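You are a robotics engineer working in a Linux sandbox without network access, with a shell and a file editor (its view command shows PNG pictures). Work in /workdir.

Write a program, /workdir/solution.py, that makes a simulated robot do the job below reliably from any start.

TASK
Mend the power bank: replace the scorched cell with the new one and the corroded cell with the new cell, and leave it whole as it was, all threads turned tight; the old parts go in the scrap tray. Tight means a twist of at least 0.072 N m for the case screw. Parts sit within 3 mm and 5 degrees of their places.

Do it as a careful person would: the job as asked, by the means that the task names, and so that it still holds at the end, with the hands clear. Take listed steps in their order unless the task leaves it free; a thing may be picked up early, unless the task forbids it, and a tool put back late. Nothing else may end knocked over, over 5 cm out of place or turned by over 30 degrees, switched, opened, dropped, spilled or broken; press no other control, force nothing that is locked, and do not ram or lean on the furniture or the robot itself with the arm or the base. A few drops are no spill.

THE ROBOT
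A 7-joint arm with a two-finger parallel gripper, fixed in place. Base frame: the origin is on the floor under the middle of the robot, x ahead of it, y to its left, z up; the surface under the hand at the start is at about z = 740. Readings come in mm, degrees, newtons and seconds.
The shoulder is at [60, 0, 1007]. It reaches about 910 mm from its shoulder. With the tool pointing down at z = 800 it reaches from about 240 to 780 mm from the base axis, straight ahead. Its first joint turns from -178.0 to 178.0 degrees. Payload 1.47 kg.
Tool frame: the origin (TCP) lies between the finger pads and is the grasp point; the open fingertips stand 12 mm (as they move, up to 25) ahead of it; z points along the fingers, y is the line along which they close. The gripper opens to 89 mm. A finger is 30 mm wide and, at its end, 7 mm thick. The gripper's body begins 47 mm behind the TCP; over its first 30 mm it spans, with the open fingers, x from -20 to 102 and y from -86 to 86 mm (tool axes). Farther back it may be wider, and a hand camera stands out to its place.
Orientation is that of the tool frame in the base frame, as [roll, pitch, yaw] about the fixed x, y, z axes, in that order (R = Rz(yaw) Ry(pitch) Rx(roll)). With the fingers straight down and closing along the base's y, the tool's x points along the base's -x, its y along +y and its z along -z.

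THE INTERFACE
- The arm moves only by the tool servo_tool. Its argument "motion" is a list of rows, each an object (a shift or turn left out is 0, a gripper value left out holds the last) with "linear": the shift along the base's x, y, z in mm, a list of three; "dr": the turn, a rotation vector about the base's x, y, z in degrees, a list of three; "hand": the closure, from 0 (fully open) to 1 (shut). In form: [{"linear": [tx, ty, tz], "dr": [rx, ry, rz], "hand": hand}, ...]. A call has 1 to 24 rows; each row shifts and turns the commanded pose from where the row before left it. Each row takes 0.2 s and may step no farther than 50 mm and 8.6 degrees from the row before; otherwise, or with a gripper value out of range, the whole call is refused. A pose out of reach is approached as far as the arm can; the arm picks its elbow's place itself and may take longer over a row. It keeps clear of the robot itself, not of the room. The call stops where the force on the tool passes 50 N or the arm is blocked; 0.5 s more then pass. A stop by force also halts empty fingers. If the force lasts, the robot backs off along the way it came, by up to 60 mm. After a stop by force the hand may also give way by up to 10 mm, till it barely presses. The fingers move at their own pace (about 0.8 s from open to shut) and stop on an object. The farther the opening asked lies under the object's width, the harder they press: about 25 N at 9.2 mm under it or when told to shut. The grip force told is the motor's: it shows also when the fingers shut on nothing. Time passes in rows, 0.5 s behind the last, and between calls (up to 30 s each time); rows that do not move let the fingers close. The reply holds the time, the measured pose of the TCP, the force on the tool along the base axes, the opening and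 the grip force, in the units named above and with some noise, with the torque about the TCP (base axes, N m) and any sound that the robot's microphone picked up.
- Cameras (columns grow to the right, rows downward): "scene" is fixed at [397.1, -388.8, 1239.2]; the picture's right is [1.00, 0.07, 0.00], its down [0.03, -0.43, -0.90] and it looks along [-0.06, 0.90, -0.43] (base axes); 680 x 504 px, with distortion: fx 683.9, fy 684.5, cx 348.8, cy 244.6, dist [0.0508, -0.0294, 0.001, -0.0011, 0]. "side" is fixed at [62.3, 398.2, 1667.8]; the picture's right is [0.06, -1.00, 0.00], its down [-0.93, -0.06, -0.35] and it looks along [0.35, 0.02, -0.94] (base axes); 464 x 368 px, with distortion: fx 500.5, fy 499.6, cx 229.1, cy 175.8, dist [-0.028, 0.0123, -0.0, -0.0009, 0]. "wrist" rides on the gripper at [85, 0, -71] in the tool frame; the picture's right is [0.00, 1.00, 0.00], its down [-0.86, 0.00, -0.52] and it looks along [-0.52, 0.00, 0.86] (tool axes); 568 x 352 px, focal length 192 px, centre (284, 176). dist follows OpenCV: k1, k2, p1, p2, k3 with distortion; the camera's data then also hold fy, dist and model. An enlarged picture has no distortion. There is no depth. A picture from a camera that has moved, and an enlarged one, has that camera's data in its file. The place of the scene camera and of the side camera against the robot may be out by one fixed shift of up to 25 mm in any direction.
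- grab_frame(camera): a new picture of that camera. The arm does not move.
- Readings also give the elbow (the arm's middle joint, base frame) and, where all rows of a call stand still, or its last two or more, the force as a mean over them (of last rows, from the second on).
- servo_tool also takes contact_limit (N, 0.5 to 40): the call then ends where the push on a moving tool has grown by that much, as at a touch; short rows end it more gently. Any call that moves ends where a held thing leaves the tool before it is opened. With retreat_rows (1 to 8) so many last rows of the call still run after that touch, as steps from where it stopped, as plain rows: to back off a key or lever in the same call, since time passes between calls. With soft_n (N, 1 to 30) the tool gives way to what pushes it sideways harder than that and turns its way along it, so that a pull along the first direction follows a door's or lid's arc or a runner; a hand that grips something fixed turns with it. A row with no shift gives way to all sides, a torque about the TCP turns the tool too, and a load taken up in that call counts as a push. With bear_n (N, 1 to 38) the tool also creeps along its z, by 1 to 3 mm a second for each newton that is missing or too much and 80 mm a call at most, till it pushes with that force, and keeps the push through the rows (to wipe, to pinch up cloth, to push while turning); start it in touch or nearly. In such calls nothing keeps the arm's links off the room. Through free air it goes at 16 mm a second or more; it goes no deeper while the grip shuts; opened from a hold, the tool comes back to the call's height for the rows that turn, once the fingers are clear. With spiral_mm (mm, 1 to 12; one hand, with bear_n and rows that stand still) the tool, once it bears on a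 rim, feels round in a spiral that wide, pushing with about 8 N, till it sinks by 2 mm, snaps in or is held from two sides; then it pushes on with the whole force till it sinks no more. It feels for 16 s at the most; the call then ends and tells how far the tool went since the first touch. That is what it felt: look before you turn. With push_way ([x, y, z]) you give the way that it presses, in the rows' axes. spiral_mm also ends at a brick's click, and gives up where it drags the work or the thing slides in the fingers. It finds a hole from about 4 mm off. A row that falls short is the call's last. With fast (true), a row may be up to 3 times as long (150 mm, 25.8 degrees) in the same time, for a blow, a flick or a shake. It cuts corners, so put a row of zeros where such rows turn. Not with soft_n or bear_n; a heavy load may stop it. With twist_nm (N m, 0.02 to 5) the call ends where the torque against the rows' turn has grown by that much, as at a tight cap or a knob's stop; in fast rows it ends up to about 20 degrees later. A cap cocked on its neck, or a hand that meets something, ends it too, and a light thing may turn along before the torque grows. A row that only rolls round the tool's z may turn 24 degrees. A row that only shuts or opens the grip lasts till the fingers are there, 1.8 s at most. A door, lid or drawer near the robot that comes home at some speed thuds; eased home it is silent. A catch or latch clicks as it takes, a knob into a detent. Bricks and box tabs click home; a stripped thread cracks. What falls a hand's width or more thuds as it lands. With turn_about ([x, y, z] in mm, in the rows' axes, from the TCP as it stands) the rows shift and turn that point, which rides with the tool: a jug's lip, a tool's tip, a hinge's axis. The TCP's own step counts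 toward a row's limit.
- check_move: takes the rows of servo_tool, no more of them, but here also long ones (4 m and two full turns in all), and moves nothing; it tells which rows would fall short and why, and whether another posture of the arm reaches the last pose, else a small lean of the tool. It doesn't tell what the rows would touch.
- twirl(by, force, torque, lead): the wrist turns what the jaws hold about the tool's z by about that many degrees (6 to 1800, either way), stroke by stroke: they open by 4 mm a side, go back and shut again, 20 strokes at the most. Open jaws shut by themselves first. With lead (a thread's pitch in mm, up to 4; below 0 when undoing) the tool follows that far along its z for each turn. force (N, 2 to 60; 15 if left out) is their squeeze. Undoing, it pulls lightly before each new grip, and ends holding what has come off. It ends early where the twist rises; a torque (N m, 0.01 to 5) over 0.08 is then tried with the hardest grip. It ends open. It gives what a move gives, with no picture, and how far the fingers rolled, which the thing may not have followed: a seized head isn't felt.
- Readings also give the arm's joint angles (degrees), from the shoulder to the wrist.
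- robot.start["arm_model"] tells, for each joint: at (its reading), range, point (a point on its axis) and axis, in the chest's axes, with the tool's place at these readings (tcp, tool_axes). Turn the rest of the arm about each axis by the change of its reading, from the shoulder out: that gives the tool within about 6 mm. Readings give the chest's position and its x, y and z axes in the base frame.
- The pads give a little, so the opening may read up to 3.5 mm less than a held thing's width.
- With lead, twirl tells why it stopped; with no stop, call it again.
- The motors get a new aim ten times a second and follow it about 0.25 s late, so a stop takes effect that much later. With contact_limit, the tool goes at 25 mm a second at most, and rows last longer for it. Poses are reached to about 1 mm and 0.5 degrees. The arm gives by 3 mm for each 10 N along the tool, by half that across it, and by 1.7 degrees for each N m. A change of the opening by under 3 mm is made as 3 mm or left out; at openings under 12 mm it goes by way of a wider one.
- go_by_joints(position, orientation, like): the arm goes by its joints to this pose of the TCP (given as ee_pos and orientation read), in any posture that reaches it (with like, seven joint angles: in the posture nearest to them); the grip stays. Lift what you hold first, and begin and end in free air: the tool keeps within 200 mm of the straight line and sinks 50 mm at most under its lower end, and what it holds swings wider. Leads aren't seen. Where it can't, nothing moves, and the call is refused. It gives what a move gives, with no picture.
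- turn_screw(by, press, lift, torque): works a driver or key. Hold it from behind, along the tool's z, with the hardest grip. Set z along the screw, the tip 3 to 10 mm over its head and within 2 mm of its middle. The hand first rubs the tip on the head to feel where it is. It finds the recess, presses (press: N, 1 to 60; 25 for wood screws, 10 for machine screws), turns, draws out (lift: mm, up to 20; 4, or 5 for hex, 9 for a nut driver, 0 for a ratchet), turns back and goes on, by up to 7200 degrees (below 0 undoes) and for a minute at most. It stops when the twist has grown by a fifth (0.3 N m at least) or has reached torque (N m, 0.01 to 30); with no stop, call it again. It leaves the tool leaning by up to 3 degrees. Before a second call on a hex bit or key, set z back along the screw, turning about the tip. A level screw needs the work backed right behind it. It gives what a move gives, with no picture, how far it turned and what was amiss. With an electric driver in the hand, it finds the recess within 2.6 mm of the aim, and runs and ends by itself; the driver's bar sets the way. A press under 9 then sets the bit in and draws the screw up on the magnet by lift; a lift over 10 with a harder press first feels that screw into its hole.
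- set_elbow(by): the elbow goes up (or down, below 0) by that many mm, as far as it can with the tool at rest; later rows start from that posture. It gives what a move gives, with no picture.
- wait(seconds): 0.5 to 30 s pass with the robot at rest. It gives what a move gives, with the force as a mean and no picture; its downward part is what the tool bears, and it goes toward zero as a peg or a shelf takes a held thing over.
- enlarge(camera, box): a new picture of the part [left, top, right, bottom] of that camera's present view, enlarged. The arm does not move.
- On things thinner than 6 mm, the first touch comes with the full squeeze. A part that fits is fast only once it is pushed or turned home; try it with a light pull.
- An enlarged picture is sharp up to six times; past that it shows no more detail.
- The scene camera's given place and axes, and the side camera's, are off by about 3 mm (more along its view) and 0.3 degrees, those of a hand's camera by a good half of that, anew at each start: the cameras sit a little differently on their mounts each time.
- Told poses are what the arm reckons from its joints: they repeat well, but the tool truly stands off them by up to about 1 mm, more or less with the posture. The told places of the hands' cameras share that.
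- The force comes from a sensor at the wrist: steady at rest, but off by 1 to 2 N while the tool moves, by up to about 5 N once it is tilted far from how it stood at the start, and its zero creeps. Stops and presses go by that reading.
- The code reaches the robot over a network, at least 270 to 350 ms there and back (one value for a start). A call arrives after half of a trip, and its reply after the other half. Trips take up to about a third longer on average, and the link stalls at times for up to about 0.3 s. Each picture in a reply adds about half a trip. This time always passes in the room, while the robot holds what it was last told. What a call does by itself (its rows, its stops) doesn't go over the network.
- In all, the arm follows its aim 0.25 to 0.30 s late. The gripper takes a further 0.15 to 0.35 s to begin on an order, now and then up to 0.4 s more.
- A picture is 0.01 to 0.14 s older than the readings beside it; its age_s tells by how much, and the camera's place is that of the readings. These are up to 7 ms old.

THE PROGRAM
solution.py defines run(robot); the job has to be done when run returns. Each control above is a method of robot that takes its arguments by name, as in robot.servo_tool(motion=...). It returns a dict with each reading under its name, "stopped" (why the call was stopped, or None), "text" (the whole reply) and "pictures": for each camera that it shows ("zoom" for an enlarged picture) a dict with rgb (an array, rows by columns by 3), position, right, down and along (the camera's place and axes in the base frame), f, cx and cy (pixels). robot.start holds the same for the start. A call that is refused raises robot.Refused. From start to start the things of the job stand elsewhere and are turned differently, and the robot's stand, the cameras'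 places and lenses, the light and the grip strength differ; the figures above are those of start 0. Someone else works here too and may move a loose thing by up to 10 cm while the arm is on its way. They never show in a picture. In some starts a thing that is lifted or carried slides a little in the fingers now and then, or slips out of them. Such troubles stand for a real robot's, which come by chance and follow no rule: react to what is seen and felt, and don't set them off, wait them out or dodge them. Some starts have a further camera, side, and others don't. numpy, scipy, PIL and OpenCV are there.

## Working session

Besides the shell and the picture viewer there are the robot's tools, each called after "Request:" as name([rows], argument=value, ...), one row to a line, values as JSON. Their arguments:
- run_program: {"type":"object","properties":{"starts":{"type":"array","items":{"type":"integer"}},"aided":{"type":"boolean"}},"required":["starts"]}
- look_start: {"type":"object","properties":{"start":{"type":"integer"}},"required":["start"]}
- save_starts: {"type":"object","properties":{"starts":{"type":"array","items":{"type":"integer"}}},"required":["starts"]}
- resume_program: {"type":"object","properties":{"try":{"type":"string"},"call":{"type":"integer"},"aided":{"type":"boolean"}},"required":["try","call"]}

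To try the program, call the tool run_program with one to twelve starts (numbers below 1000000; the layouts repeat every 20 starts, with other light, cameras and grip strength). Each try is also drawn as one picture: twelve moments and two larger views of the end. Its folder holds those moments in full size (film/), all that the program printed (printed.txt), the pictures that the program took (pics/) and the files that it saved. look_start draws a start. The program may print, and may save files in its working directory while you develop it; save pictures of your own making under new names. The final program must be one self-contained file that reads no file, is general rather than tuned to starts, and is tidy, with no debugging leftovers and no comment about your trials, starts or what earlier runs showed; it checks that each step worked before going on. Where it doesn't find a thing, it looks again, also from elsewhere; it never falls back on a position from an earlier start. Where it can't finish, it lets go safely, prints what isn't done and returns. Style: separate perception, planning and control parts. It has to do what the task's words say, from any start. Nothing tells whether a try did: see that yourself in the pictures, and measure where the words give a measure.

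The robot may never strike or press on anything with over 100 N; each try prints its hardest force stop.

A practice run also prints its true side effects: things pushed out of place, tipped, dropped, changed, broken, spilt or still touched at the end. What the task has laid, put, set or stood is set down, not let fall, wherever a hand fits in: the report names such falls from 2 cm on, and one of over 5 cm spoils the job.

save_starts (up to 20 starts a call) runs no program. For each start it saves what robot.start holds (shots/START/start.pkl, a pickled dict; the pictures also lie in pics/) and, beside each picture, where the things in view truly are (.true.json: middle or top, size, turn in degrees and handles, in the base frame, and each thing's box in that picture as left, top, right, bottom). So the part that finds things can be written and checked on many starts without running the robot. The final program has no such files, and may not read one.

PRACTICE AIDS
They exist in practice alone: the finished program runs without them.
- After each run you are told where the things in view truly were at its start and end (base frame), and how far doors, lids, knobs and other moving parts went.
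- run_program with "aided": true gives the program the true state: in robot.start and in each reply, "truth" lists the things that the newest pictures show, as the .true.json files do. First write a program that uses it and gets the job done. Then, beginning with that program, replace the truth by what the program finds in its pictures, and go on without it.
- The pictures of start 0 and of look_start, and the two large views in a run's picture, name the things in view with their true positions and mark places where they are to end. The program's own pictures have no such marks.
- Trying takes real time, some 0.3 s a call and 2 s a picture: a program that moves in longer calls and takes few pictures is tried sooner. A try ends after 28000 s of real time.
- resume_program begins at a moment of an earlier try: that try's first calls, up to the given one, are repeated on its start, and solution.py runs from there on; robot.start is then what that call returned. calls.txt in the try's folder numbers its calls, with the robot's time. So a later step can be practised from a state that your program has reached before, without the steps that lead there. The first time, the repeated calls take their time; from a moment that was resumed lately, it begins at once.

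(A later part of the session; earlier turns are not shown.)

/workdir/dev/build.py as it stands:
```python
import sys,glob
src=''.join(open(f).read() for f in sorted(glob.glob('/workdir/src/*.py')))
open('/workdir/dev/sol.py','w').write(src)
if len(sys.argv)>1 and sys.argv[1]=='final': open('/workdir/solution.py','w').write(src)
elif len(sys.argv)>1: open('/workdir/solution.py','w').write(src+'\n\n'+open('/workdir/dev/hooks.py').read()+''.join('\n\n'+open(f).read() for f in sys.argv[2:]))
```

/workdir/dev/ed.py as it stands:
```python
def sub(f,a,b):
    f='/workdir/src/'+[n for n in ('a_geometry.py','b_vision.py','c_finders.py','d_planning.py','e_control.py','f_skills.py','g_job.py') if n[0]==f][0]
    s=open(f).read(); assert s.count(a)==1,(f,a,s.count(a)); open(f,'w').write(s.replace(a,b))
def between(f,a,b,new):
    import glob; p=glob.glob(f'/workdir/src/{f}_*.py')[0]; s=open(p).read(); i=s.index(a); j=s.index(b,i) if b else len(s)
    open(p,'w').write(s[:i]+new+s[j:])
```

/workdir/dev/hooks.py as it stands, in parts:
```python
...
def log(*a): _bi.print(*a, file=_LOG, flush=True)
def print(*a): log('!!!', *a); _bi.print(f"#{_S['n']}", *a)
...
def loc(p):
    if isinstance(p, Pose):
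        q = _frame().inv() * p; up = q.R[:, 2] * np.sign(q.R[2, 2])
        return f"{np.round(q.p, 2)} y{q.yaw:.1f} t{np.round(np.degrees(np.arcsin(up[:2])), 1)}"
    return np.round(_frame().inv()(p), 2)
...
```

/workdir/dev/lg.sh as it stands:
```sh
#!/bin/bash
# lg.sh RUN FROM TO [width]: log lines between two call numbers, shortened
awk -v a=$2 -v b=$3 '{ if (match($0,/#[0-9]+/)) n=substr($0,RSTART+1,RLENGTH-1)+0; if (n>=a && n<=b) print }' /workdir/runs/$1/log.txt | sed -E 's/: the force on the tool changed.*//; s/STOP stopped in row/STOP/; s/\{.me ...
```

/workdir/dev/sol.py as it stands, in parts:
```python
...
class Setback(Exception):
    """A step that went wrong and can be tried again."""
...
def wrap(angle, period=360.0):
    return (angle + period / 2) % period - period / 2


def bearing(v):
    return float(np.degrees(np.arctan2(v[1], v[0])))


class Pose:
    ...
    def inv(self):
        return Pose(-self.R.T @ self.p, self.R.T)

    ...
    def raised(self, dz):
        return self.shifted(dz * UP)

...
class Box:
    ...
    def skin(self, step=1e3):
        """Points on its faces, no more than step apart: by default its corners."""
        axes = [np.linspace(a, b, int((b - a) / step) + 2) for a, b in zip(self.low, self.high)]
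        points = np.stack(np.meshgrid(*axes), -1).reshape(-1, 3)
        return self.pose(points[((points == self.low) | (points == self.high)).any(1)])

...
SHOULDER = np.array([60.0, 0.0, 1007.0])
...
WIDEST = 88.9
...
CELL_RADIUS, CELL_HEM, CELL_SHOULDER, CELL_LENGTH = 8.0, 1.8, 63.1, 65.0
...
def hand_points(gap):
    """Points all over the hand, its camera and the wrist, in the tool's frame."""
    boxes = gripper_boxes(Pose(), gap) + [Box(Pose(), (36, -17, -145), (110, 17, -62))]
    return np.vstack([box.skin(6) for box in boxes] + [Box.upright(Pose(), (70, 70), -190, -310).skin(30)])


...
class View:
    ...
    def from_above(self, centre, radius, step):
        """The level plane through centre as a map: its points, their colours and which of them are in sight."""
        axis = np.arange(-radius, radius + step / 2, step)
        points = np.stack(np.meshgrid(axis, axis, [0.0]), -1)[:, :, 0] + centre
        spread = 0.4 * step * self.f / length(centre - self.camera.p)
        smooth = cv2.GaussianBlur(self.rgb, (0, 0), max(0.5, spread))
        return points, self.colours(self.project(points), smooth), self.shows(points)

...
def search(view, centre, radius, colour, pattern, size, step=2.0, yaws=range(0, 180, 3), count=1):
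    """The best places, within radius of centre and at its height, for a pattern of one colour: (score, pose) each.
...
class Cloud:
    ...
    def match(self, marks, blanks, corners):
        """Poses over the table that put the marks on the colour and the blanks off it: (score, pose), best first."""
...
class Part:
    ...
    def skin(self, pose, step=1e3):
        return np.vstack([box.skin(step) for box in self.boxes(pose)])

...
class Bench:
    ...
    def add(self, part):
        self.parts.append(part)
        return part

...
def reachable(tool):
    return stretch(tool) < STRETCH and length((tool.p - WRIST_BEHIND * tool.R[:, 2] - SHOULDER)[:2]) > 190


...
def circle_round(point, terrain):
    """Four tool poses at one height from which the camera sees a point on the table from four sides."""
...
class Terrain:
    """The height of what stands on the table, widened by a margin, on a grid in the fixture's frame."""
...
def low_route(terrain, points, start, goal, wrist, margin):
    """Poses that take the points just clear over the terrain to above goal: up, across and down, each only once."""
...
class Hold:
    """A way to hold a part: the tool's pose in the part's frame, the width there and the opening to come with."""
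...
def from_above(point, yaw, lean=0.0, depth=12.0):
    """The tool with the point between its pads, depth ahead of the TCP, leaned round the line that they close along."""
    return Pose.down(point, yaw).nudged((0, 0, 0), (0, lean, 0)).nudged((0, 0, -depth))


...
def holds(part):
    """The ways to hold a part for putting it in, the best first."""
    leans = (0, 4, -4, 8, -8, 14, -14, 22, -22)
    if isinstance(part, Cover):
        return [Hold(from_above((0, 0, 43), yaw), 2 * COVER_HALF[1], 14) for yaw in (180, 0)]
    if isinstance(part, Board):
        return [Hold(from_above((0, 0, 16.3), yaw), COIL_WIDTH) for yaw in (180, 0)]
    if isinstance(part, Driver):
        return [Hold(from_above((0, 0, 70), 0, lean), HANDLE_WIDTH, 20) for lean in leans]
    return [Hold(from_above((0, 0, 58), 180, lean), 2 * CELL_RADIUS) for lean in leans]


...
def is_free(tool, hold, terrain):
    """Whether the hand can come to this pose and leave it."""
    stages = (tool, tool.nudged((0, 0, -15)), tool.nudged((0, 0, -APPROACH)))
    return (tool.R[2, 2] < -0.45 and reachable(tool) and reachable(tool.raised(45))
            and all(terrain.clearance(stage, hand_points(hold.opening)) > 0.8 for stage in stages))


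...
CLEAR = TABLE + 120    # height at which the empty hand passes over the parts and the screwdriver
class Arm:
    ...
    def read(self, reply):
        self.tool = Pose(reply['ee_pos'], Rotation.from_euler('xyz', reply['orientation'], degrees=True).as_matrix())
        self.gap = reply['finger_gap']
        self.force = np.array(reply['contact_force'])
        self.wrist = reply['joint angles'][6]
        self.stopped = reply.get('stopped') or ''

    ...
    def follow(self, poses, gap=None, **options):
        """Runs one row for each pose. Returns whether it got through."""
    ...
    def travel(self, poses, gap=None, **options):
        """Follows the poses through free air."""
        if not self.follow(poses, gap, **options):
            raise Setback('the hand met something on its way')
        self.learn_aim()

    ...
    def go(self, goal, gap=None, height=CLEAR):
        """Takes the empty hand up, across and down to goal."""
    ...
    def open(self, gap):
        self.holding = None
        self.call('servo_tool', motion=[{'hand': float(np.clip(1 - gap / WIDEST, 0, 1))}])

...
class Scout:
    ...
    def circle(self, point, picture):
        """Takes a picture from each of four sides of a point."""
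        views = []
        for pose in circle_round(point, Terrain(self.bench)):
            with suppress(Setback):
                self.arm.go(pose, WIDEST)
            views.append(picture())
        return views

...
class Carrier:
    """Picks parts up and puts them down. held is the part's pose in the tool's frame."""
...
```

Request:
resume_program(try="028_start53", call=246)

```text
start 53: the program ran to its end; ended at 661 s after 45 calls; force stops 0; side effects: none; picture: runs/036_start53/film.png
truly, at the start (base frame, mm): lower case middle [414.0, 258.0, 789.0], turned -45.0 degrees; circuit board middle [414.0, 258.0, 824.0], turned -45.0 degrees; top cover middle [414.0, 258.0, 808.0], turned -45.0 degrees; cell middle [549.0, 83.0, 776.0], turned -45.0 degrees; cell middle [592.0, 40.0, 776.0], turned -45.0 degrees; case screw middle [372.0, 300.0, 833.0], turned -45.0 degrees; case screw middle [456.0, 216.0, 833.0], turned -45.0 degrees; scrap tray top [167.0, 468.0, 742.0], turned -71.0 degrees; scrap tray middle [167.0, 468.0, 755.0], turned -71.0 degrees; leaflet middle [564.0, 481.0, 873.0], turned -32.0 degrees
truly, at the end (base frame, mm): lower case middle [414.0, 258.0, 789.0], turned -45.0 degrees; circuit board middle [414.0, 259.0, 824.0], turned -45.0 degrees; top cover middle [246.0, 304.0, 768.0], turned -45.0 degrees; cell middle [398.0, 273.0, 782.0], turned -45.0 degrees; cell middle [428.0, 243.0, 782.0], turned -44.0 degrees; case screw middle [204.0, 346.0, 793.0], turned -164.0 degrees; case screw middle [288.0, 261.0, 793.0], turned -165.0 degrees; scorched cell middle [161.0, 490.0, 774.0], turned -45.0 degrees; corroded cell middle [175.0, 448.0, 774.0], turned -45.0 degrees; scrap tray top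 [167.0, 468.0, 742.0], turned -71.0 degrees; leaflet middle [564.0, 481.0, 873.0], turned -32.0 degrees; stubby screwdriver middle [613.0, 108.0, 792.0], turned -3.0 degrees; scrap tray middle [167.0, 468.0, 755.0], turned -71.0 degrees
```

Request:
resume_program(try="028_start56", call=411)

```text
start 56: the program ran to its end; ended at 1235 s after 110 calls; force stops 0; side effects: none; picture: runs/037_start56/film.png
truly, at the start (base frame, mm): lower case middle [484.0, 258.0, 789.0], turned -45.0 degrees; circuit board middle [484.0, 258.0, 824.0], turned -45.0 degrees; top cover middle [484.0, 258.0, 808.0], turned -45.0 degrees; cell middle [620.0, 83.0, 776.0], turned -45.0 degrees; cell middle [663.0, 40.0, 776.0], turned -45.0 degrees; case screw middle [442.0, 300.0, 833.0], turned -45.0 degrees; case screw middle [526.0, 216.0, 833.0], turned -45.0 degrees; scrap tray top [302.0, 343.0, 742.0], turned -51.0 degrees; stubby screwdriver middle [684.0, 107.0, 792.0], turned -3.0 degrees; scrap tray middle [302.0, 343.0, 755.0], turned -51.0 degrees; leaflet middle [683.0, 391.0, 873.0], turned -55.0 degrees
truly, at the end (base frame, mm): lower case middle [485.0, 258.0, 789.0], turned -45.0 degrees; circuit board middle [485.0, 258.0, 824.0], turned -45.0 degrees; top cover middle [485.0, 258.0, 808.0], turned -45.0 degrees; case screw middle [443.0, 300.0, 833.0], turned 161.0 degrees; case screw middle [527.0, 216.0, 833.0], turned 162.0 degrees; scorched cell middle [292.0, 355.0, 774.0], turned -57.0 degrees; corroded cell middle [316.0, 326.0, 774.0], turned -45.0 degrees; scrap tray top [302.0, 343.0, 742.0], turned -51.0 degrees; scrap tray middle [302.0, 343.0, 755.0], turned -51.0 degrees; stubby screwdriver middle [678.0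, 106.0, 792.0], turned -169.0 degrees; leaflet middle [683.0, 391.0, 873.0], turned -55.0 degrees
```

```bash
cd /workdir && dev/lg.sh 036_start53 8 45 170 | grep -v "circle<\|pic v"; echo; dev/lg.sh 037_start56 8 110 170 | grep -v "circle<\|pic v"
```

```text
 > spots [(0.73, [210.0, -103.0, 8.0]), (0.26, [176.0, -102.0, 7.0]), (0.22, [246.0, -102.0, 8.0])]
 > spots [(0.82, [211.0, -103.0, 7.0]), (0.36, [178.0, -103.0, 7.0]), (0.35, [241.0, -104.0, 7.0])]
 fit find_resting<find_fallen<find_fallen ['v005', 'v006', 'v007', 'v008'] x [0.13 -0.03 0.02 0. 0. 0.03] share 0.84
 > find_resting [209.93 -102.23 0.02] y-0.3 t[0. 0.]
 > fallen ('[209.93 -102.23 0.02] y-0.3 t[0. 0.]', [490.0, 37.0, 747.0], [0.0, 0.0, 1.0]) [0.93, 0.91, 0.93, 0.9, 0.93, 0.89, 0.91, 0.27, 0.27, 0.15, 0.15]
#19 603s go<look_at_case<mount [0.41 -60.17 149.5] y89.9 t[0.1 -0.1] F [0.3 -0.3 1.] Tz 0.0 g 88.8 0.1 
 fit find_case<look_at_case<mount ['v009'] x [-0.15 0.16 0. -0. -0. 0.02] share 0.72
 > find_case [0.02 -0.37 0.01] y-0.1 t[0. 0.]
 > choose_hold [('hold', array([-0. , -0. , 28.3]), 0), '[209.93 -102.23 0.02] y-0.3 t[0. 0.]', '[0.02 -0.37 76.01] y-0.1 t[0. 0.]']
#21 608s go<take<pick [210.17 -102.15 63.1] y179.7 t[0.1 -0.1] F [0.3 -0.1 0.9] Tz 0.0 g 26.5 0.1 
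 fit find_resting<sight<take ['v010'] x [0.39 0.05 0. 0. 0. -0.07] share 1.00
 > find_resting [210.16 -101.92 0.02] y-0.3 t[0. 0.]
#23 610s take<pick<mount [210.17 -102.01 63.4] y179.7 t[0.1 -0.1] F [0.2 -0.2 0.9] Tz 0.0 g 26.5 0.0 
#24 613s take<pick<mount [210.31 -102.29 31.9] y179.7 t[0.1 -0.1] F [0.2 -0.5 0.8] Tz 0.01 g 26.5 0.0 
#25 614s take<pick<mount [210.6 -102.15 28.8] y179.7 t[0.1 -0.1] F [0.4 -0.4 1.] Tz 0.0 g 26.5 0.0 
#26 616s open<shut<grasp [210.6 -102.15 28.8] y179.7 t[0.1 -0.1] F [0.2 -0.2 1.] Tz 0.0 g 14.0 27.5 
#27 617s rise<take<pick [210.45 -102.15 35.4] y179.7 t[0.1 -0.1] F [0.2 -0.4 0.8] Tz -0.01 g 14.0 27.8 
#28 623s carry<mount<go_on [0.34 -58.26 78.7] y179.7 t[0. 0.2] F [0.1 -0.4 0.8] Tz -0.01 g 14.0 27.7 
 > held ('[-0.38 -58.35 50.58] y-0.3 t[0.5 0.2]', 'moved 1.3') [0.95, 0.95, 0.95]
#30 627s carry<lower<put [0.61 -0.35 132.6] y179.7 t[0. 0.2] F [0.3 -0.6 0.9] Tz 0.0 g 14.0 28.1 
#31 628s lower<put<mount [-0.24 -0.07 132.5] y179.7 t[0. 0.2] F [0.3 -0.4 0.8] Tz 0.0 g 14.0 27.4 
#32 632s feel<lower<put [-0.31 0.29 121.5] y179.7 t[-0.1 -0.2] F [0.2 -0.6 1.5] Tz 0.01 g 14.0 28.4 STOP 12
#33 633s rise<lower<put [-0.24 -0.21 126.8] y179.7 t[-0.1 -0.2] F [0.2 -0.5 0.7] Tz 0.0 g 14.0 28.1 
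 > held ('[-0.88 0.08 98.79] y-0.3 t[0.3 -0.2]', 'moved 1.2') [0.93, 0.94, 0.95]
#35 636s carry<lower<put [0.68 -0.56 132.5] y179.7 t[0. 0.3] F [0.1 -0.4 0.8] Tz 0.0 g 14.0 28.0 
#36 637s lower<put<mount [0.61 -0.63 132.5] y179.7 t[0. 0.3] F [0.2 -0.5 0.7] Tz 0.0 g 14.0 27.9 
#37 640s feel<lower<put [0.82 -0.42 121.7] y179.7 t[0. 0.3] F [-0. -0.4 0.9] Tz -0.01 g 14.0 28.2 STOP 12
#38 652s spiral<lower<put [-0.31 2.27 105.5] y-179.9 t[-0.2 0.8] F [0.4 -1.3 1.5] Tz -0.01 g 14.0 27.9 STOP 3: it sank and bears again, or is held from two sides; the com
#39 654s open<release<put [-0.24 2.48 105.6] y-179.9 t[-0.2 0.8] F [0.2 -0.5 1.1] Tz 0.0 g 26.0 0.0 
#40 656s release<put<mount [-0.17 2.69 130.4] y-179.9 t[-0.2 0.8] F [-0.1 -0.5 1.] Tz 0.0 g 26.0 0.1 
 fit find_resting<sight<put ['v013'] x [0.19 1.32 0. -0. -0. 0.14] share 0.99
 > find_resting [-0.78 0.69 76.01] y0.0 t[-0. 0.]
#42 658s open<withdraw<go_on [-0.24 2.76 130.3] y-179.9 t[-0.1 0.8] F [-0.1 -0.5 0.9] Tz 0.0 g 37.9 0.0 
#43 661s rise<withdraw<go_on [-0.66 2.62 230.7] y-179.9 t[-0.2 0.8] F [0.1 -0.4 1.1] Tz -0.01 g 37.9 0.1 
END 660.6
 part cover [245.7 303.4 768.] [-151.12 -86.24 0.31] y-0.3 t[0. -0.]
 part board [413.6 258.7 823.2] [-0.78 0.69 76.01] y0.0 t[-0. 0.]
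 part cell [383.7 287.7 782.2] [-42.4 0.08 10.] y0.0 t[0. 0.]
 part scorched cell [160.7 490. 774.2] [-343.15 -14.22 2.] y0.0 t[0. -0.]
 part cell [413.7 257.7 782.2] [0. 0.09 10.] y0.0 t[0. 0.]
 part corroded cell [175. 448.2 774.2] [-303.45 -33.7 2.] y-0.0 t[0. -0.]
 part cell [443.7 227.8 782.2] [42.4 0.11 10.] y0.0 t[0. 0.]
 part new cell [398.2 272.7 782.2] [-21.53 -0.22 10.] y0.0 t[-0. -0.]
 part new cell [428.3 242.6 782.2] [21.03 -0.24 10.01] y-0.0 t[-0. -0.]
 part screwdriver [609.7 100.3 791.7] [249.98 27.17 3.98] y89.9 t[0. 0.]

 > spots [(0.52, [44.0, -151.0, 22.0]), (-0.02, [44.0, -151.0, 25.0])]
 fit find_resting<hunt<with_driver ['v005', 'v006', 'v007', 'v008'] x [4.85 4. -0. -0. -0. 0.13] share 0.08
 > find_resting None
 > spots [(0.02, [69.0, -144.0, 48.0]), (0.02, [45.0, -146.0, 25.0]), (-0.27, [5.0, -175.0, 25.0])]
 > fallen None [0.31, 0.32]
 > spots [(0.67, [44.0, -153.0, 21.0]), (0.08, [69.0, -152.0, 60.0])]
 > fallen ('[89.77 -159.92 8.45] y170.1 t[-76.9 10.6]', [408.0, 122.0, 754.0], [-0.97, 0.18, 0.13]) [0.98, 0.59]
 > choose_hold [('hold', array([16.4, 0. , 79.2]), 45), '[89.77 -159.92 8.45] y-9.9 t[-76.9 10.6]', '[250.17 27.44 3.98] y-80.1 t[0. 0.]']
#28 991s go<take<pick [-6.14 -141.72 81.9] y-10.8 t[-36.7 6.5] F [0.1 0.5 0.3] Tz -0.05 g 52.8 0.0 
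#29 993s take<pick<with_driver [-6. -141.86 82.] y-10.8 t[-36.7 6.5] F [0.4 0.4 0.3] Tz -0.05 g 52.8 0.0 
#30 996s take<pick<with_driver [12.38 -145.56 37.7] y-10.8 t[-36.7 6.5] F [0.2 0.5 0.3] Tz -0.05 g 52.8 0.0 
#31 998s take<pick<with_driver [14.64 -146.13 35.6] y-10.8 t[-36.7 6.6] F [0.4 0.7 0.1] Tz -0.08 g 52.8 0.1 
#32 999s open<shut<grasp [14.71 -146.06 35.8] y-10.8 t[-36.7 6.5] F [0.2 0.5 0.] Tz -0.05 g 31.7 28.5 
#33 1001s rise<take<pick [14.71 -146.34 42.] y-10.8 t[-36.7 6.5] F [0.3 0.4 -0.7] Tz -0.05 g 31.7 28.1 
#34 1007s carry<with_driver<go_on [91.37 -141.63 73.7] y82.5 t[-1.7 -10.9] F [0.2 0.6 -0.7] Tz -0.01 g 31.7 27.9 
#35 1013s carry<with_driver<go_on [183.07 -95.08 92.9] y-165.7 t[-20.2 -4.9] F [0.3 0.4 -0.8] Tz -0.03 g 31.7 28.1 
#36 1018s carry<with_driver<go_on [241.09 -65.03 122.8] y-94.7 t[-3. -40.7] F [0.2 0.6 -0.6] Tz 0.01 g 31.7 28.2 {'out of reach, approached as far as the arm can': 'row 1
 > held ('[242.47 -46.77 41.36] y-94.6 t[0.3 1.2]', 'moved 5.1') [1.0, 1.0, 1.0]
#38 1026s carry<lower<put_back [241.41 -86.88 123.] y155.7 t[-36.5 16.] F [0.2 0.6 -0.6] Tz -0.07 g 31.7 28.2 
#39 1032s carry<lower<put_back [241.95 -107.39 122.6] y47.4 t[26.3 28.7] F [0.3 0.7 -1.] Tz 0.0 g 31.7 28.0 
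#40 1038s carry<lower<put_back [241.79 -128.18 122.6] y-58.6 t[20.1 -34.] F [0. 0.8 -0.9] Tz 0.03 g 31.7 28.1 
#41 1042s carry<lower<put_back [254.62 7.78 122.2] y-80.2 t[6.4 -41.6] F [0. 0.7 -0.7] Tz 0.0 g 31.7 27.8 
#42 1044s lower<put_back<with_driver [254.41 7.71 122.2] y-80.2 t[6.5 -41.6] F [0. 0.7 -0.7] Tz 0.0 g 31.7 28.3 
#43 1047s feel<lower<put_back [253.98 8.13 111.1] y-80.1 t[6.4 -41.6] F [0. 0.4 0.4] Tz -0.01 g 31.7 28.1 STOP 12
#44 1048s rise<lower<put_back [253.63 7.78 116.3] y-80.1 t[6.4 -41.5] F [-0.1 0.8 -0.9] Tz -0.02 g 31.7 27.8 
 > held ('[250.06 27.66 35.45] y-80.2 t[-0.1 -0.1]', 'moved 0.3') [0.95, 0.97, 0.97]
#46 1052s carry<lower<put_back [254.19 7.64 122.5] y-79.6 t[6.7 -41.4] F [-0.1 1. -0.8] Tz -0.01 g 31.7 28.1 
#47 1053s lower<put_back<with_driver [254.12 7.57 122.4] y-79.6 t[6.7 -41.4] F [0.1 0.8 -1.] Tz 0.01 g 31.7 28.2 
#48 1056s feel<lower<put_back [253.7 7.85 111.4] y-79.9 t[6.9 -41.1] F [0.2 0.9 0.3] Tz 0.02 g 31.7 28.0 STOP 13
#49 1062s spiral<lower<put_back [255.05 10.18 85.] y-80.3 t[6.8 -42.3] F [0.2 0.8 0.2] Tz -0.01 g 31.7 28.4 STOP 3: it sank and bears again, or is held from two sides; th
#50 1064s open<release<put_back [255.05 10.18 85.] y-80.3 t[6.8 -42.3] F [0.1 0.8 0.1] Tz 0.01 g 52.5 0.1 
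#51 1067s release<put_back<with_driver [254.97 9.83 145.] y-80.3 t[6.8 -42.3] F [0. 0.7 -0.2] Tz 0.0 g 52.8 0.2 
#52 1068s go<look_at_driver<put_back [255.04 9.9 150.3] y-80.3 t[6.8 -42.3] F [-0.1 0.8 -0.3] Tz -0.02 g 52.5 0.1 
#53 1074s go<look_at_driver<put_back [250.23 -49.14 150.6] y71.2 t[1.6 4.7] F [-0.1 0.9 0.1] Tz 0.0 g 52.5 0.1 
#54 1076s go<look_at_driver<put_back [250.08 -57.76 150.7] y89.7 t[-0.1 0.] F [-0.1 0.8 0.] Tz -0.01 g 52.5 0.0 
 > find_cap [252.11 21.58 90.98] y104.9 t[0. 0.]
#56 1078s go<look_at_driver<put_back [252.12 -63.49 150.6] y89.7 t[-0.1 0.] F [-0.1 0.9 -0.2] Tz 0.0 g 52.5 0.1 
 > find_cap [252.19 21.63 90.98] y103.9 t[0. 0.]
#58 1082s go<look_at_cover<with_driver [0.55 -49.73 159.9] y89.7 t[-0.1 0.] F [0.3 0.7 0.3] Tz 0.0 g 52.5 0.1 
 fit find_resting<sight<look_at_cover ['v017'] x [-0.82 -0.16 -0. 0. -0. 0.19] share 1.00
 > find_resting [0.67 -0.4 39.99] y-0.1 t[0. -0.]
#60 1086s go<look_at_driver<with_driver [250.22 -57.48 150.3] y89.8 t[-0. -0.1] F [0.2 0.6 -0.2] Tz 0.0 g 52.5 0.1 
 > find_cap [251.89 21.68 90.98] y103.9 t[0. 0.]
#62 1088s go<look_at_driver<with_driver [251.56 -63.07 149.9] y89.8 t[-0. -0.1] F [0.1 0.8 0.1] Tz -0.01 g 52.5 0.1 
 > find_cap [252.04 21.5 90.98] y103.9 t[0. 0.]
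 > choose_hold [('hold', array([0., 0., 82.]), 0), '[249.84 28.48 4.03] y103.9 t[1.4 -4.6]', '[0.67 -0.4 106.] y179.9 t[0. 0.]']
#64 1090s go<take<pick [253.22 19.38 141.8] y103.9 t[1.3 -4.3] F [0. 0.6 0.2] Tz -0.01 g 52.5 0.1 
#65 1092s take<pick<with_driver [253.08 19.38 142.] y103.9 t[1.7 -4.6] F [-0.3 0.8 0.] Tz -0.01 g 52.5 0.0 
#66 1096s take<pick<with_driver [251.31 21.57 88.6] y103.9 t[1.7 -4.6] F [-0.1 0.8 0.1] Tz 0.0 g 52.5 0.1 
#67 1097s take<pick<with_driver [251.95 22.35 85.8] y103.9 t[1.7 -4.6] F [-0.1 0.5 0.4] Tz -0.01 g 52.5 0.0 
#68 1099s open<shut<grasp [251.88 22.28 85.7] y103.9 t[1.3 -4.3] F [0.1 0.8 0.1] Tz 0.0 g 31.7 27.4 
#69 1101s rise<take<pick [251.67 22.07 92.7] y103.9 t[1.3 -4.3] F [-0.2 0.8 -0.9] Tz -0.01 g 31.7 27.1 
#70 1107s carry<measure_tip<with_driver [36.46 -61.94 140.1] y168.9 t[0.8 -0.2] F [0. 0.4 -0.8] Tz -0.01 g 31.7 27.7 
#71 1110s carry<measure_tip<with_driver [0.33 -0.38 206.2] y179.7 t[0.2 -0.2] F [0.1 0.6 -0.7] Tz 0.0 g 31.7 26.8 
#72 1116s feel<measure_tip<with_driver [0.05 -0.52 182.2] y179.7 t[0.2 -0.2] F [0.1 0.7 -0.3] Tz 0.0 g 31.7 27.6 
#73 1118s feel<measure_tip<with_driver [0.12 -0.31 178.] y179.7 t[0.2 -0.2] F [0.2 0.6 0.5] Tz 0.0 g 31.7 27.8 STOP 6
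#74 1119s rise<measure_tip<with_driver [0.05 -0.24 180.9] y179.7 t[0.2 -0.2] F [0.1 0.5 -0.9] Tz 0.0 g 31.7 27.7 
 > find_tip [1.3 0.42 82.]
#76 1123s carry<drive<with_driver [-59. -0.94 199.] y-179.8 t[-1.1 0.4] F [0.3 0.4 -1.1] Tz 0.0 g 31.7 27.2 
#77 1124s drive<with_driver<go_on [-58.57 -0.51 188.6] y-179.9 t[-1. 0.4] F [0.1 0.7 -0.7] Tz -0.01 g 31.7 27.7 
#78 1126s settle<drive<with_driver [-58.57 -0.37 188.9] y-179.9 t[-1. 0.4] F [0.4 0.7 -0.4] Tz -0.01 g 31.7 27.4 
#79 1148s drive<with_driver<go_on [-60.34 0.69 178.9] y117.4 t[-0.7 1.2] F [0.3 0.4 0.9] Tz -0.01 g 31.7 27.1 STOP the twist has grown {'turned': 20.0}
 text: t: 1147.9 | ... 6, 112.5, -54.4, 80.8, 3.8] | elbow: [282.0, -86.1, 1185.0] | chest position: [-0.1, -0.1, 1007.0] | chest axes: [[1.0, 0.0, 0.0], [0.0, 1.0, 0.0],
#80 1150s rise<drive<with_driver [-60.34 0.55 193.9] y117.4 t[-0.7 1.2] F [-0.2 0.6 -0.6] Tz -0.01 g 31.7 27.2 
#81 1154s carry<drive<with_driver [60.08 0.04 198.7] y179.8 t[-1.1 0.4] F [-0.1 0.6 -0.7] Tz -0.01 g 31.7 27.8 
#82 1155s drive<with_driver<go_on [60.29 -0.03 188.9] y179.8 t[-1.1 0.4] F [0.2 0.5 -0.6] Tz -0.01 g 31.7 27.9 
#83 1157s settle<drive<with_driver [60.08 -0.1 189.3] y179.8 t[-1.1 0.4] F [0.1 0.6 -0.7] Tz -0.01 g 31.7 27.2 
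#84 1159s settle<drive<with_driver [60.22 -0.81 189.2] y179.8 t[-1.1 0.4] F [0.1 0.4 -0.5] Tz 0.0 g 31.7 28.1 
#85 1160s settle<drive<with_driver [59.87 -0.31 189.2] y179.8 t[-1.1 0.4] F [0.1 0.8 -0.6] Tz -0.01 g 31.7 27.3 
#86 1181s drive<with_driver<go_on [59.23 0.47 178.9] y116.6 t[-0.8 0.8] F [-0.1 0.6 0.1] Tz -0.02 g 31.7 27.8 STOP the twist has grown {'turned': 19.0}
 text: t: 1181.3 | ... 106.8, -54.5, 80.5, -10.4] | elbow: [269.2, -117.0, 1184.0] | chest position: [-0.1, -0.1, 1007.0] | chest axes: [[1.0, 0.0, 0.0], [0.0, 1.0, 0.0],
#87 1184s rise<drive<with_driver [59.45 0.82 193.7] y116.6 t[-0.9 0.8] F [0. 0.4 -0.9] Tz -0.02 g 31.7 27.3 
#88 1188s carry<measure_tip<with_driver [-0.16 -0.73 205.6] y179.8 t[-1.1 0.3] F [0.3 0.7 -0.6] Tz -0.01 g 31.4 26.8 
#89 1194s feel<measure_tip<with_driver [-0.09 -0.66 181.7] y179.8 t[-1.1 0.3] F [0.1 0.8 -0.2] Tz -0.02 g 31.4 26.3 
#90 1196s feel<measure_tip<with_driver [-0.52 -0.52 178.1] y179.8 t[-1.1 0.3] F [0.2 0.6 0.7] Tz -0.02 g 31.4 26.2 STOP 7
#91 1197s rise<measure_tip<with_driver [-0.16 -0.73 180.9] y179.8 t[-1.1 0.3] F [0.2 0.5 -0.7] Tz -0.01 g 31.4 26.7 
 > find_tip [1.2 0.37 82.11]
#93 1204s carry<lower<put_back [172.29 -8.8 124.] y148.1 t[-0.9 0.9] F [-0.1 0.5 -0.6] Tz -0.02 g 31.4 26.1 
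#94 1207s carry<lower<put_back [250.83 28.29 124.] y104.2 t[-0.1 1.] F [-0.3 0.8 -0.8] Tz -0.02 g 31.4 26.9 
#95 1208s lower<put_back<with_driver [249.76 27.51 123.9] y104.3 t[-0.1 1.] F [0.1 0.8 -0.8] Tz -0.01 g 31.4 27.2 
#96 1214s feel<lower<put_back [250.12 28.15 96.] y103.8 t[-0. 1.] F [0. 0.7 -0.6] Tz -0.01 g 31.4 26.9 
#97 1217s feel<lower<put_back [249.76 28.08 86.1] y103.8 t[-0. 1.] F [0. 0.6 0.6] Tz -0.01 g 31.4 26.3 STOP 11
#98 1218s open<release<put_back [249.76 28.08 86.1] y103.8 t[-0. 1.] F [0.1 0.6 0.2] Tz -0.02 g 53.1 0.0 
#99 1221s release<put_back<with_driver [250.33 27.8 139.4] y103.8 t[-0. 1.] F [0.2 0.6 0.] Tz -0.02 g 53.1 0.1 
#100 1222s go<look_at_driver<put_back [250.4 27.73 145.1] y103.8 t[-0. 1.] F [0.1 0.8 -0.2] Tz -0.01 g 53.1 0.0 
#101 1224s go<look_at_driver<put_back [249.94 -57.48 150.6] y90.2 t[0.2 0.2] F [0.2 0.6 0.1] Tz -0.01 g 53.1 0.1 
 > find_cap [245.74 32.91 90.98] y110.9 t[0. 0.]
#103 1227s go<look_at_driver<put_back [245.84 -52.38 150.5] y90.2 t[0.1 0.2] F [0.1 0.5 0.] Tz -0.01 g 53.1 0.1 
 > find_cap [245.65 32.63 90.98] y110.9 t[0. 0.]
#105 1230s go<look_at_cover<check [0.97 -50.72 160.4] y89.9 t[0.1 -0.] F [0.2 0.6 0.] Tz -0.01 g 53.1 0.0 
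 fit find_resting<sight<look_at_cover ['v024'] x [0.34 0.81 -0. 0. -0. -0.06] share 1.00
 > find_resting [0.34 0.41 39.99] y-0.2 t[0. -0.]
#107 1232s open<withdraw<go_on [0.34 -50.51 160.5] y89.9 t[0.1 -0.] F [0.3 0.7 -0.2] Tz -0.01 g 65.3 0.1 
#108 1235s rise<withdraw<go_on [0.2 -50.51 230.] y89.9 t[0.1 -0.] F [0.2 0.9 -0.2] Tz -0.01 g 65.3 0.1 
END 1234.8
 part cover [484.3 258.9 807.5] [0.34 0.41 39.99] y-0.2 t[0. -0.]
 part board [484.8 258.8 823.] [0.88 0.69 76.01] y-0.1 t[0. 0.]
 part cell [453.8 288.8 782.] [-42.3 0.05 10.] y0.0 t[0. 0.]
 part scorched cell [286.2 360.1 774.] [-211.33 -67.86 2.01] y-0.0 t[0. 0.]
 part cell [483.8 258.9 782.] [0.1 0.06 10.] y0.0 t[0. 0.]
 part corroded cell [314.6 326.7 774.] [-167.63 -71.5 2.01] y-0.0 t[0. 0.]
 part cell [513.9 228.9 782.] [42.5 0.07 10.] y0.0 t[0. 0.]
 part new cell [469.3 274. 782.] [-20.9 0.49 10.] y-0.0 t[-0. 0.]
 part new cell [499.3 244.3 782.] [21.3 0.64 10.01] y-0.1 t[-0. -0.]
 part screwdriver [680.5 104.9 791.3] [250.96 26.54 4.04] y110.8 t[-3.5 4.]
```

```bash
cd /workdir && python3 - <<'E'
import glob,re,os
for d in sorted(glob.glob('runs/02[1278]_*')):
    L=open(d+'/log.txt').read().split('\n'); out=[]; g=None
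    for l in L:
        m=re.match(r'#(\d+) (\d+)s (\S+) \[\s*(\S+)\s+(\S+)\s+(\S+?)\s*\] y(\S+) t\[\s*(\S+)\s+(\S+?)\s*\]',l)
        if not m: continue
        if 'grasp' in m[3]: g=(int(m[2]),float(m[6]),float(re.search(r' g (\S+)',l)[1]),float(re.search(r' g \S+ (\S+)',l)[1]))
        if 'left the tool' in l or (g and 'carry' in m[3] and ' g 0.0' in l): out.append(f"OUT(w{g[2]:.0f} f{g[3]:.0f} +{int(m[2])-g[0]}s {re.search(r'STOP.{0,20}',l) and re.search(r'STOP.{0,20}',l)[0]} z{m[6]})")
        if m[3].startswith('open<release') and g: out.append(f"w{g[2]:.0f}:{float(m[6])-g[1]:.0f}")
    print(os.path.basename(d),' '.join(out))
E
```

```text
021_start10 
021_start2 w32:-40 w14:-76 w16:-8 w16:6 w16:-8 w16:6 w14:77 w32:40 w34:-0
021_start4 w32:-40 w14:-76 w16:-8 w16:6 w16:-8 w16:6 w14:76 w32:40 OUT(w32 f28 +130s STOP stopped in row 4: t z124.2) OUT(w32 f28 +249s STOP stopped in row 4: t z124.2) w34:0
021_start5 w32:-33 w14:-76
022_start20 w32:-40 w14:-77 w16:-8
022_start21 w32:-40 w14:-76 w16:-8 w16:6 w16:-8 w16:6 w14:76 w32:40
022_start23 w32:-40 w14:-76 w16:-8 w16:6 w16:-8 w16:6 w14:77 w32:45
022_start25 w32:-40 w14:-76 w16:-8 w16:6 w16:-8 w16:6 w14:76 w32:40 w34:0
022_start26 w32:-40 w14:-77 w16:-8 w16:6 w16:-8 w16:6
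022_start27 w32:-40 w14:-77 w16:-8
022_start28 w32:-40 w14:-77 w16:-8 w16:6 w16:-8
022_start29 w32:-40 w14:-76 w16:-8 w16:6 w16:-8 w16:6 w14:76
022_start30 w32:-40 w14:-77 OUT(w16 f28 +8s STOP stopped in row 24:  z112.2)
022_start31 w32:-40 w14:-76 w16:-8 w16:6 w16:-8 w16:6 w14:77 w32:40 w34:-0
022_start32 w32:-40 w14:-74 w16:-8 w16:6 OUT(w16 f22 +4s STOP stopped in row 9: t z117.)
022_start33 w32:-40 w14:-76 w16:-8 w16:6 w16:-4 w16:6 w14:76 w32:40 w34:-2
027_start34 w32:-40 w14:-76 w16:-8 w16:6 w16:-8
027_start35 w32:-40 w14:-76 w16:-8 w16:6 w16:-8
027_start36 w32:-40 w14:-76
027_start37 w32:-40 w14:-77 w16:-8 w16:6 w16:-8
027_start38 w32:-40 w14:-77
027_start39 w32:-40 w14:-77 w16:-8 w16:6 w16:-8
027_start40 w32:-40 w14:-76 w16:-8 w16:6 w16:-8
027_start41 w32:-40 w14:-76 w16:-8 w16:6 w16:-8
027_start42 w32:-40 w14:-76
027_start43 w32:-40 w14:-76 w16:-8 w16:6 w16:-8
027_start44 w32:-40 w14:-76 w16:-8 w16:6 w16:-8
027_start46 w32:-37 w14:-76 w16:-8 w16:6 w16:-8
028_start47 w32:-40 w14:-76 w16:-8 w16:6 w16:-8 w16:6 w14:76 w32:40 w34:-2
028_start48 w32:-40 w14:-76 w16:-8 w16:6 w16:-8 w16:6 w14:77 w32:40 w33:0
028_start49 w32:-40 w14:-76 w16:-8 w16:6 w16:-8 w16:6 w14:76 w32:40 w34:0
028_start50 w32:-40 w14:-75 OUT(w16 f28 +7s STOP stopped in row 24:  z111.2)
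028_start51 w32:-40 w14:-77 w16:-8 w16:6 w16:-8 w16:6 w14:76 w32:40 w34:0
028_start52 w32:-40 w14:-76 w16:-8 w16:6 w16:-8 w16:6 w14:76 w32:40 w34:-0
028_start53 w32:-40 w14:-77 w16:-8 w16:6 w16:-8 w16:6
028_start54 w32:-40 w14:-76 w16:-8 OUT(w16 f28 +6s STOP stopped in row 20:  z111.8)
028_start55 w32:-40 w14:-76 w16:-8 w16:6 w16:-8 w16:6 w14:76 w32:40 w34:3
028_start56 w32:-40 w14:-76 w16:-8 w16:6 w16:-8 w16:6 w14:76 w32:40
028_start57 w32:-40 w14:-76 w16:-8 w16:6 w16:-9 w16:6 w14:74 w32:40 w34:-0
028_start58 w32:-40 w14:-77 w16:-8 w16:6 w16:-8 w16:6 w14:76 w32:40 w34:0
```

```bash
cd /workdir && python3 - <<'E'
import sys; sys.path.insert(0,'/workdir/dev')
from ed import *
sub('d',"return [Hold(from_above((0, 0, 58), 180, lean), 2 * CELL_RADIUS) for lean in leans]",
 "return [Hold(from_above((0, 0, z), 180, lean), 2 * CELL_RADIUS) for z in (48, 58) for lean in leans]")
sub('d','''    return (tool.R[2, 2] < -0.45 and reachable(tool) and reachable(tool.raised(45))
''','''    wrist = wrap(bearing(tool.p - SHOULDER) - tool.yaw)
    return (tool.R[2, 2] < -0.45 and abs(wrist) < 155 and reachable(tool) and reachable(tool.raised(45))
''')
sub('f','''        views = []
        for pose in circle_round(point, Terrain(self.bench)):
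            with suppress(Setback):
                self.arm.go(pose, WIDEST)
''','''        views, top = [], max(part.skin(part.pose)[:, 2].max() for part in self.bench.parts)
        for pose in circle_round(point, Terrain(self.bench)):
            with suppress(Setback):
                self.arm.go(pose, WIDEST, max(CLEAR, top + 10))
''')
E
cat > dev/x9.py <<'E'
_carry0 = Carrier.carry
_D = {'rng': None, 'done': set(), 'plan': {}}
_KINDS = ('Cell', 'Board', 'Driver')
def _carry(self, part, place, margin=12.0):
    arm = self.arm
    if _D['rng'] is None: _D['rng'] = np.random.default_rng(int(arm.robot.start['pictures']['wrist']['rgb'].sum()))
    rng = _D['rng']
    points = np.vstack([part.skin(self.held, 4), hand_points(arm.gap)])
    poses = low_route(Terrain(self.bench, part), points, arm.aim, place * self.held.inv(), arm.wrist, margin)
    p = {'Cell': 1.0, 'Board': 0.5, 'Driver': 1.0, 'Cover': 0.5}[type(part).__name__]
    if type(part).__name__ in _KINDS and id(part) not in _D['done'] and len(poses) > 9 and rng.random() < p:
        _D['done'].add(id(part)); k = int(rng.integers(1, len(poses) - 2))
        arm.travel(poses[:k]); arm.holding = None; arm.follow(poses[k:k + 3], arm.gap + 7)
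        log('DROP', part.name, k, len(poses), loc(poses[k] * self.held))
        raise Setback('injected drop')
    arm.travel(poses)
Carrier.carry = _carry
E
python3 dev/build.py dev dev/x9.py && python3 -c "import solution"
```

```text
(no output)
```

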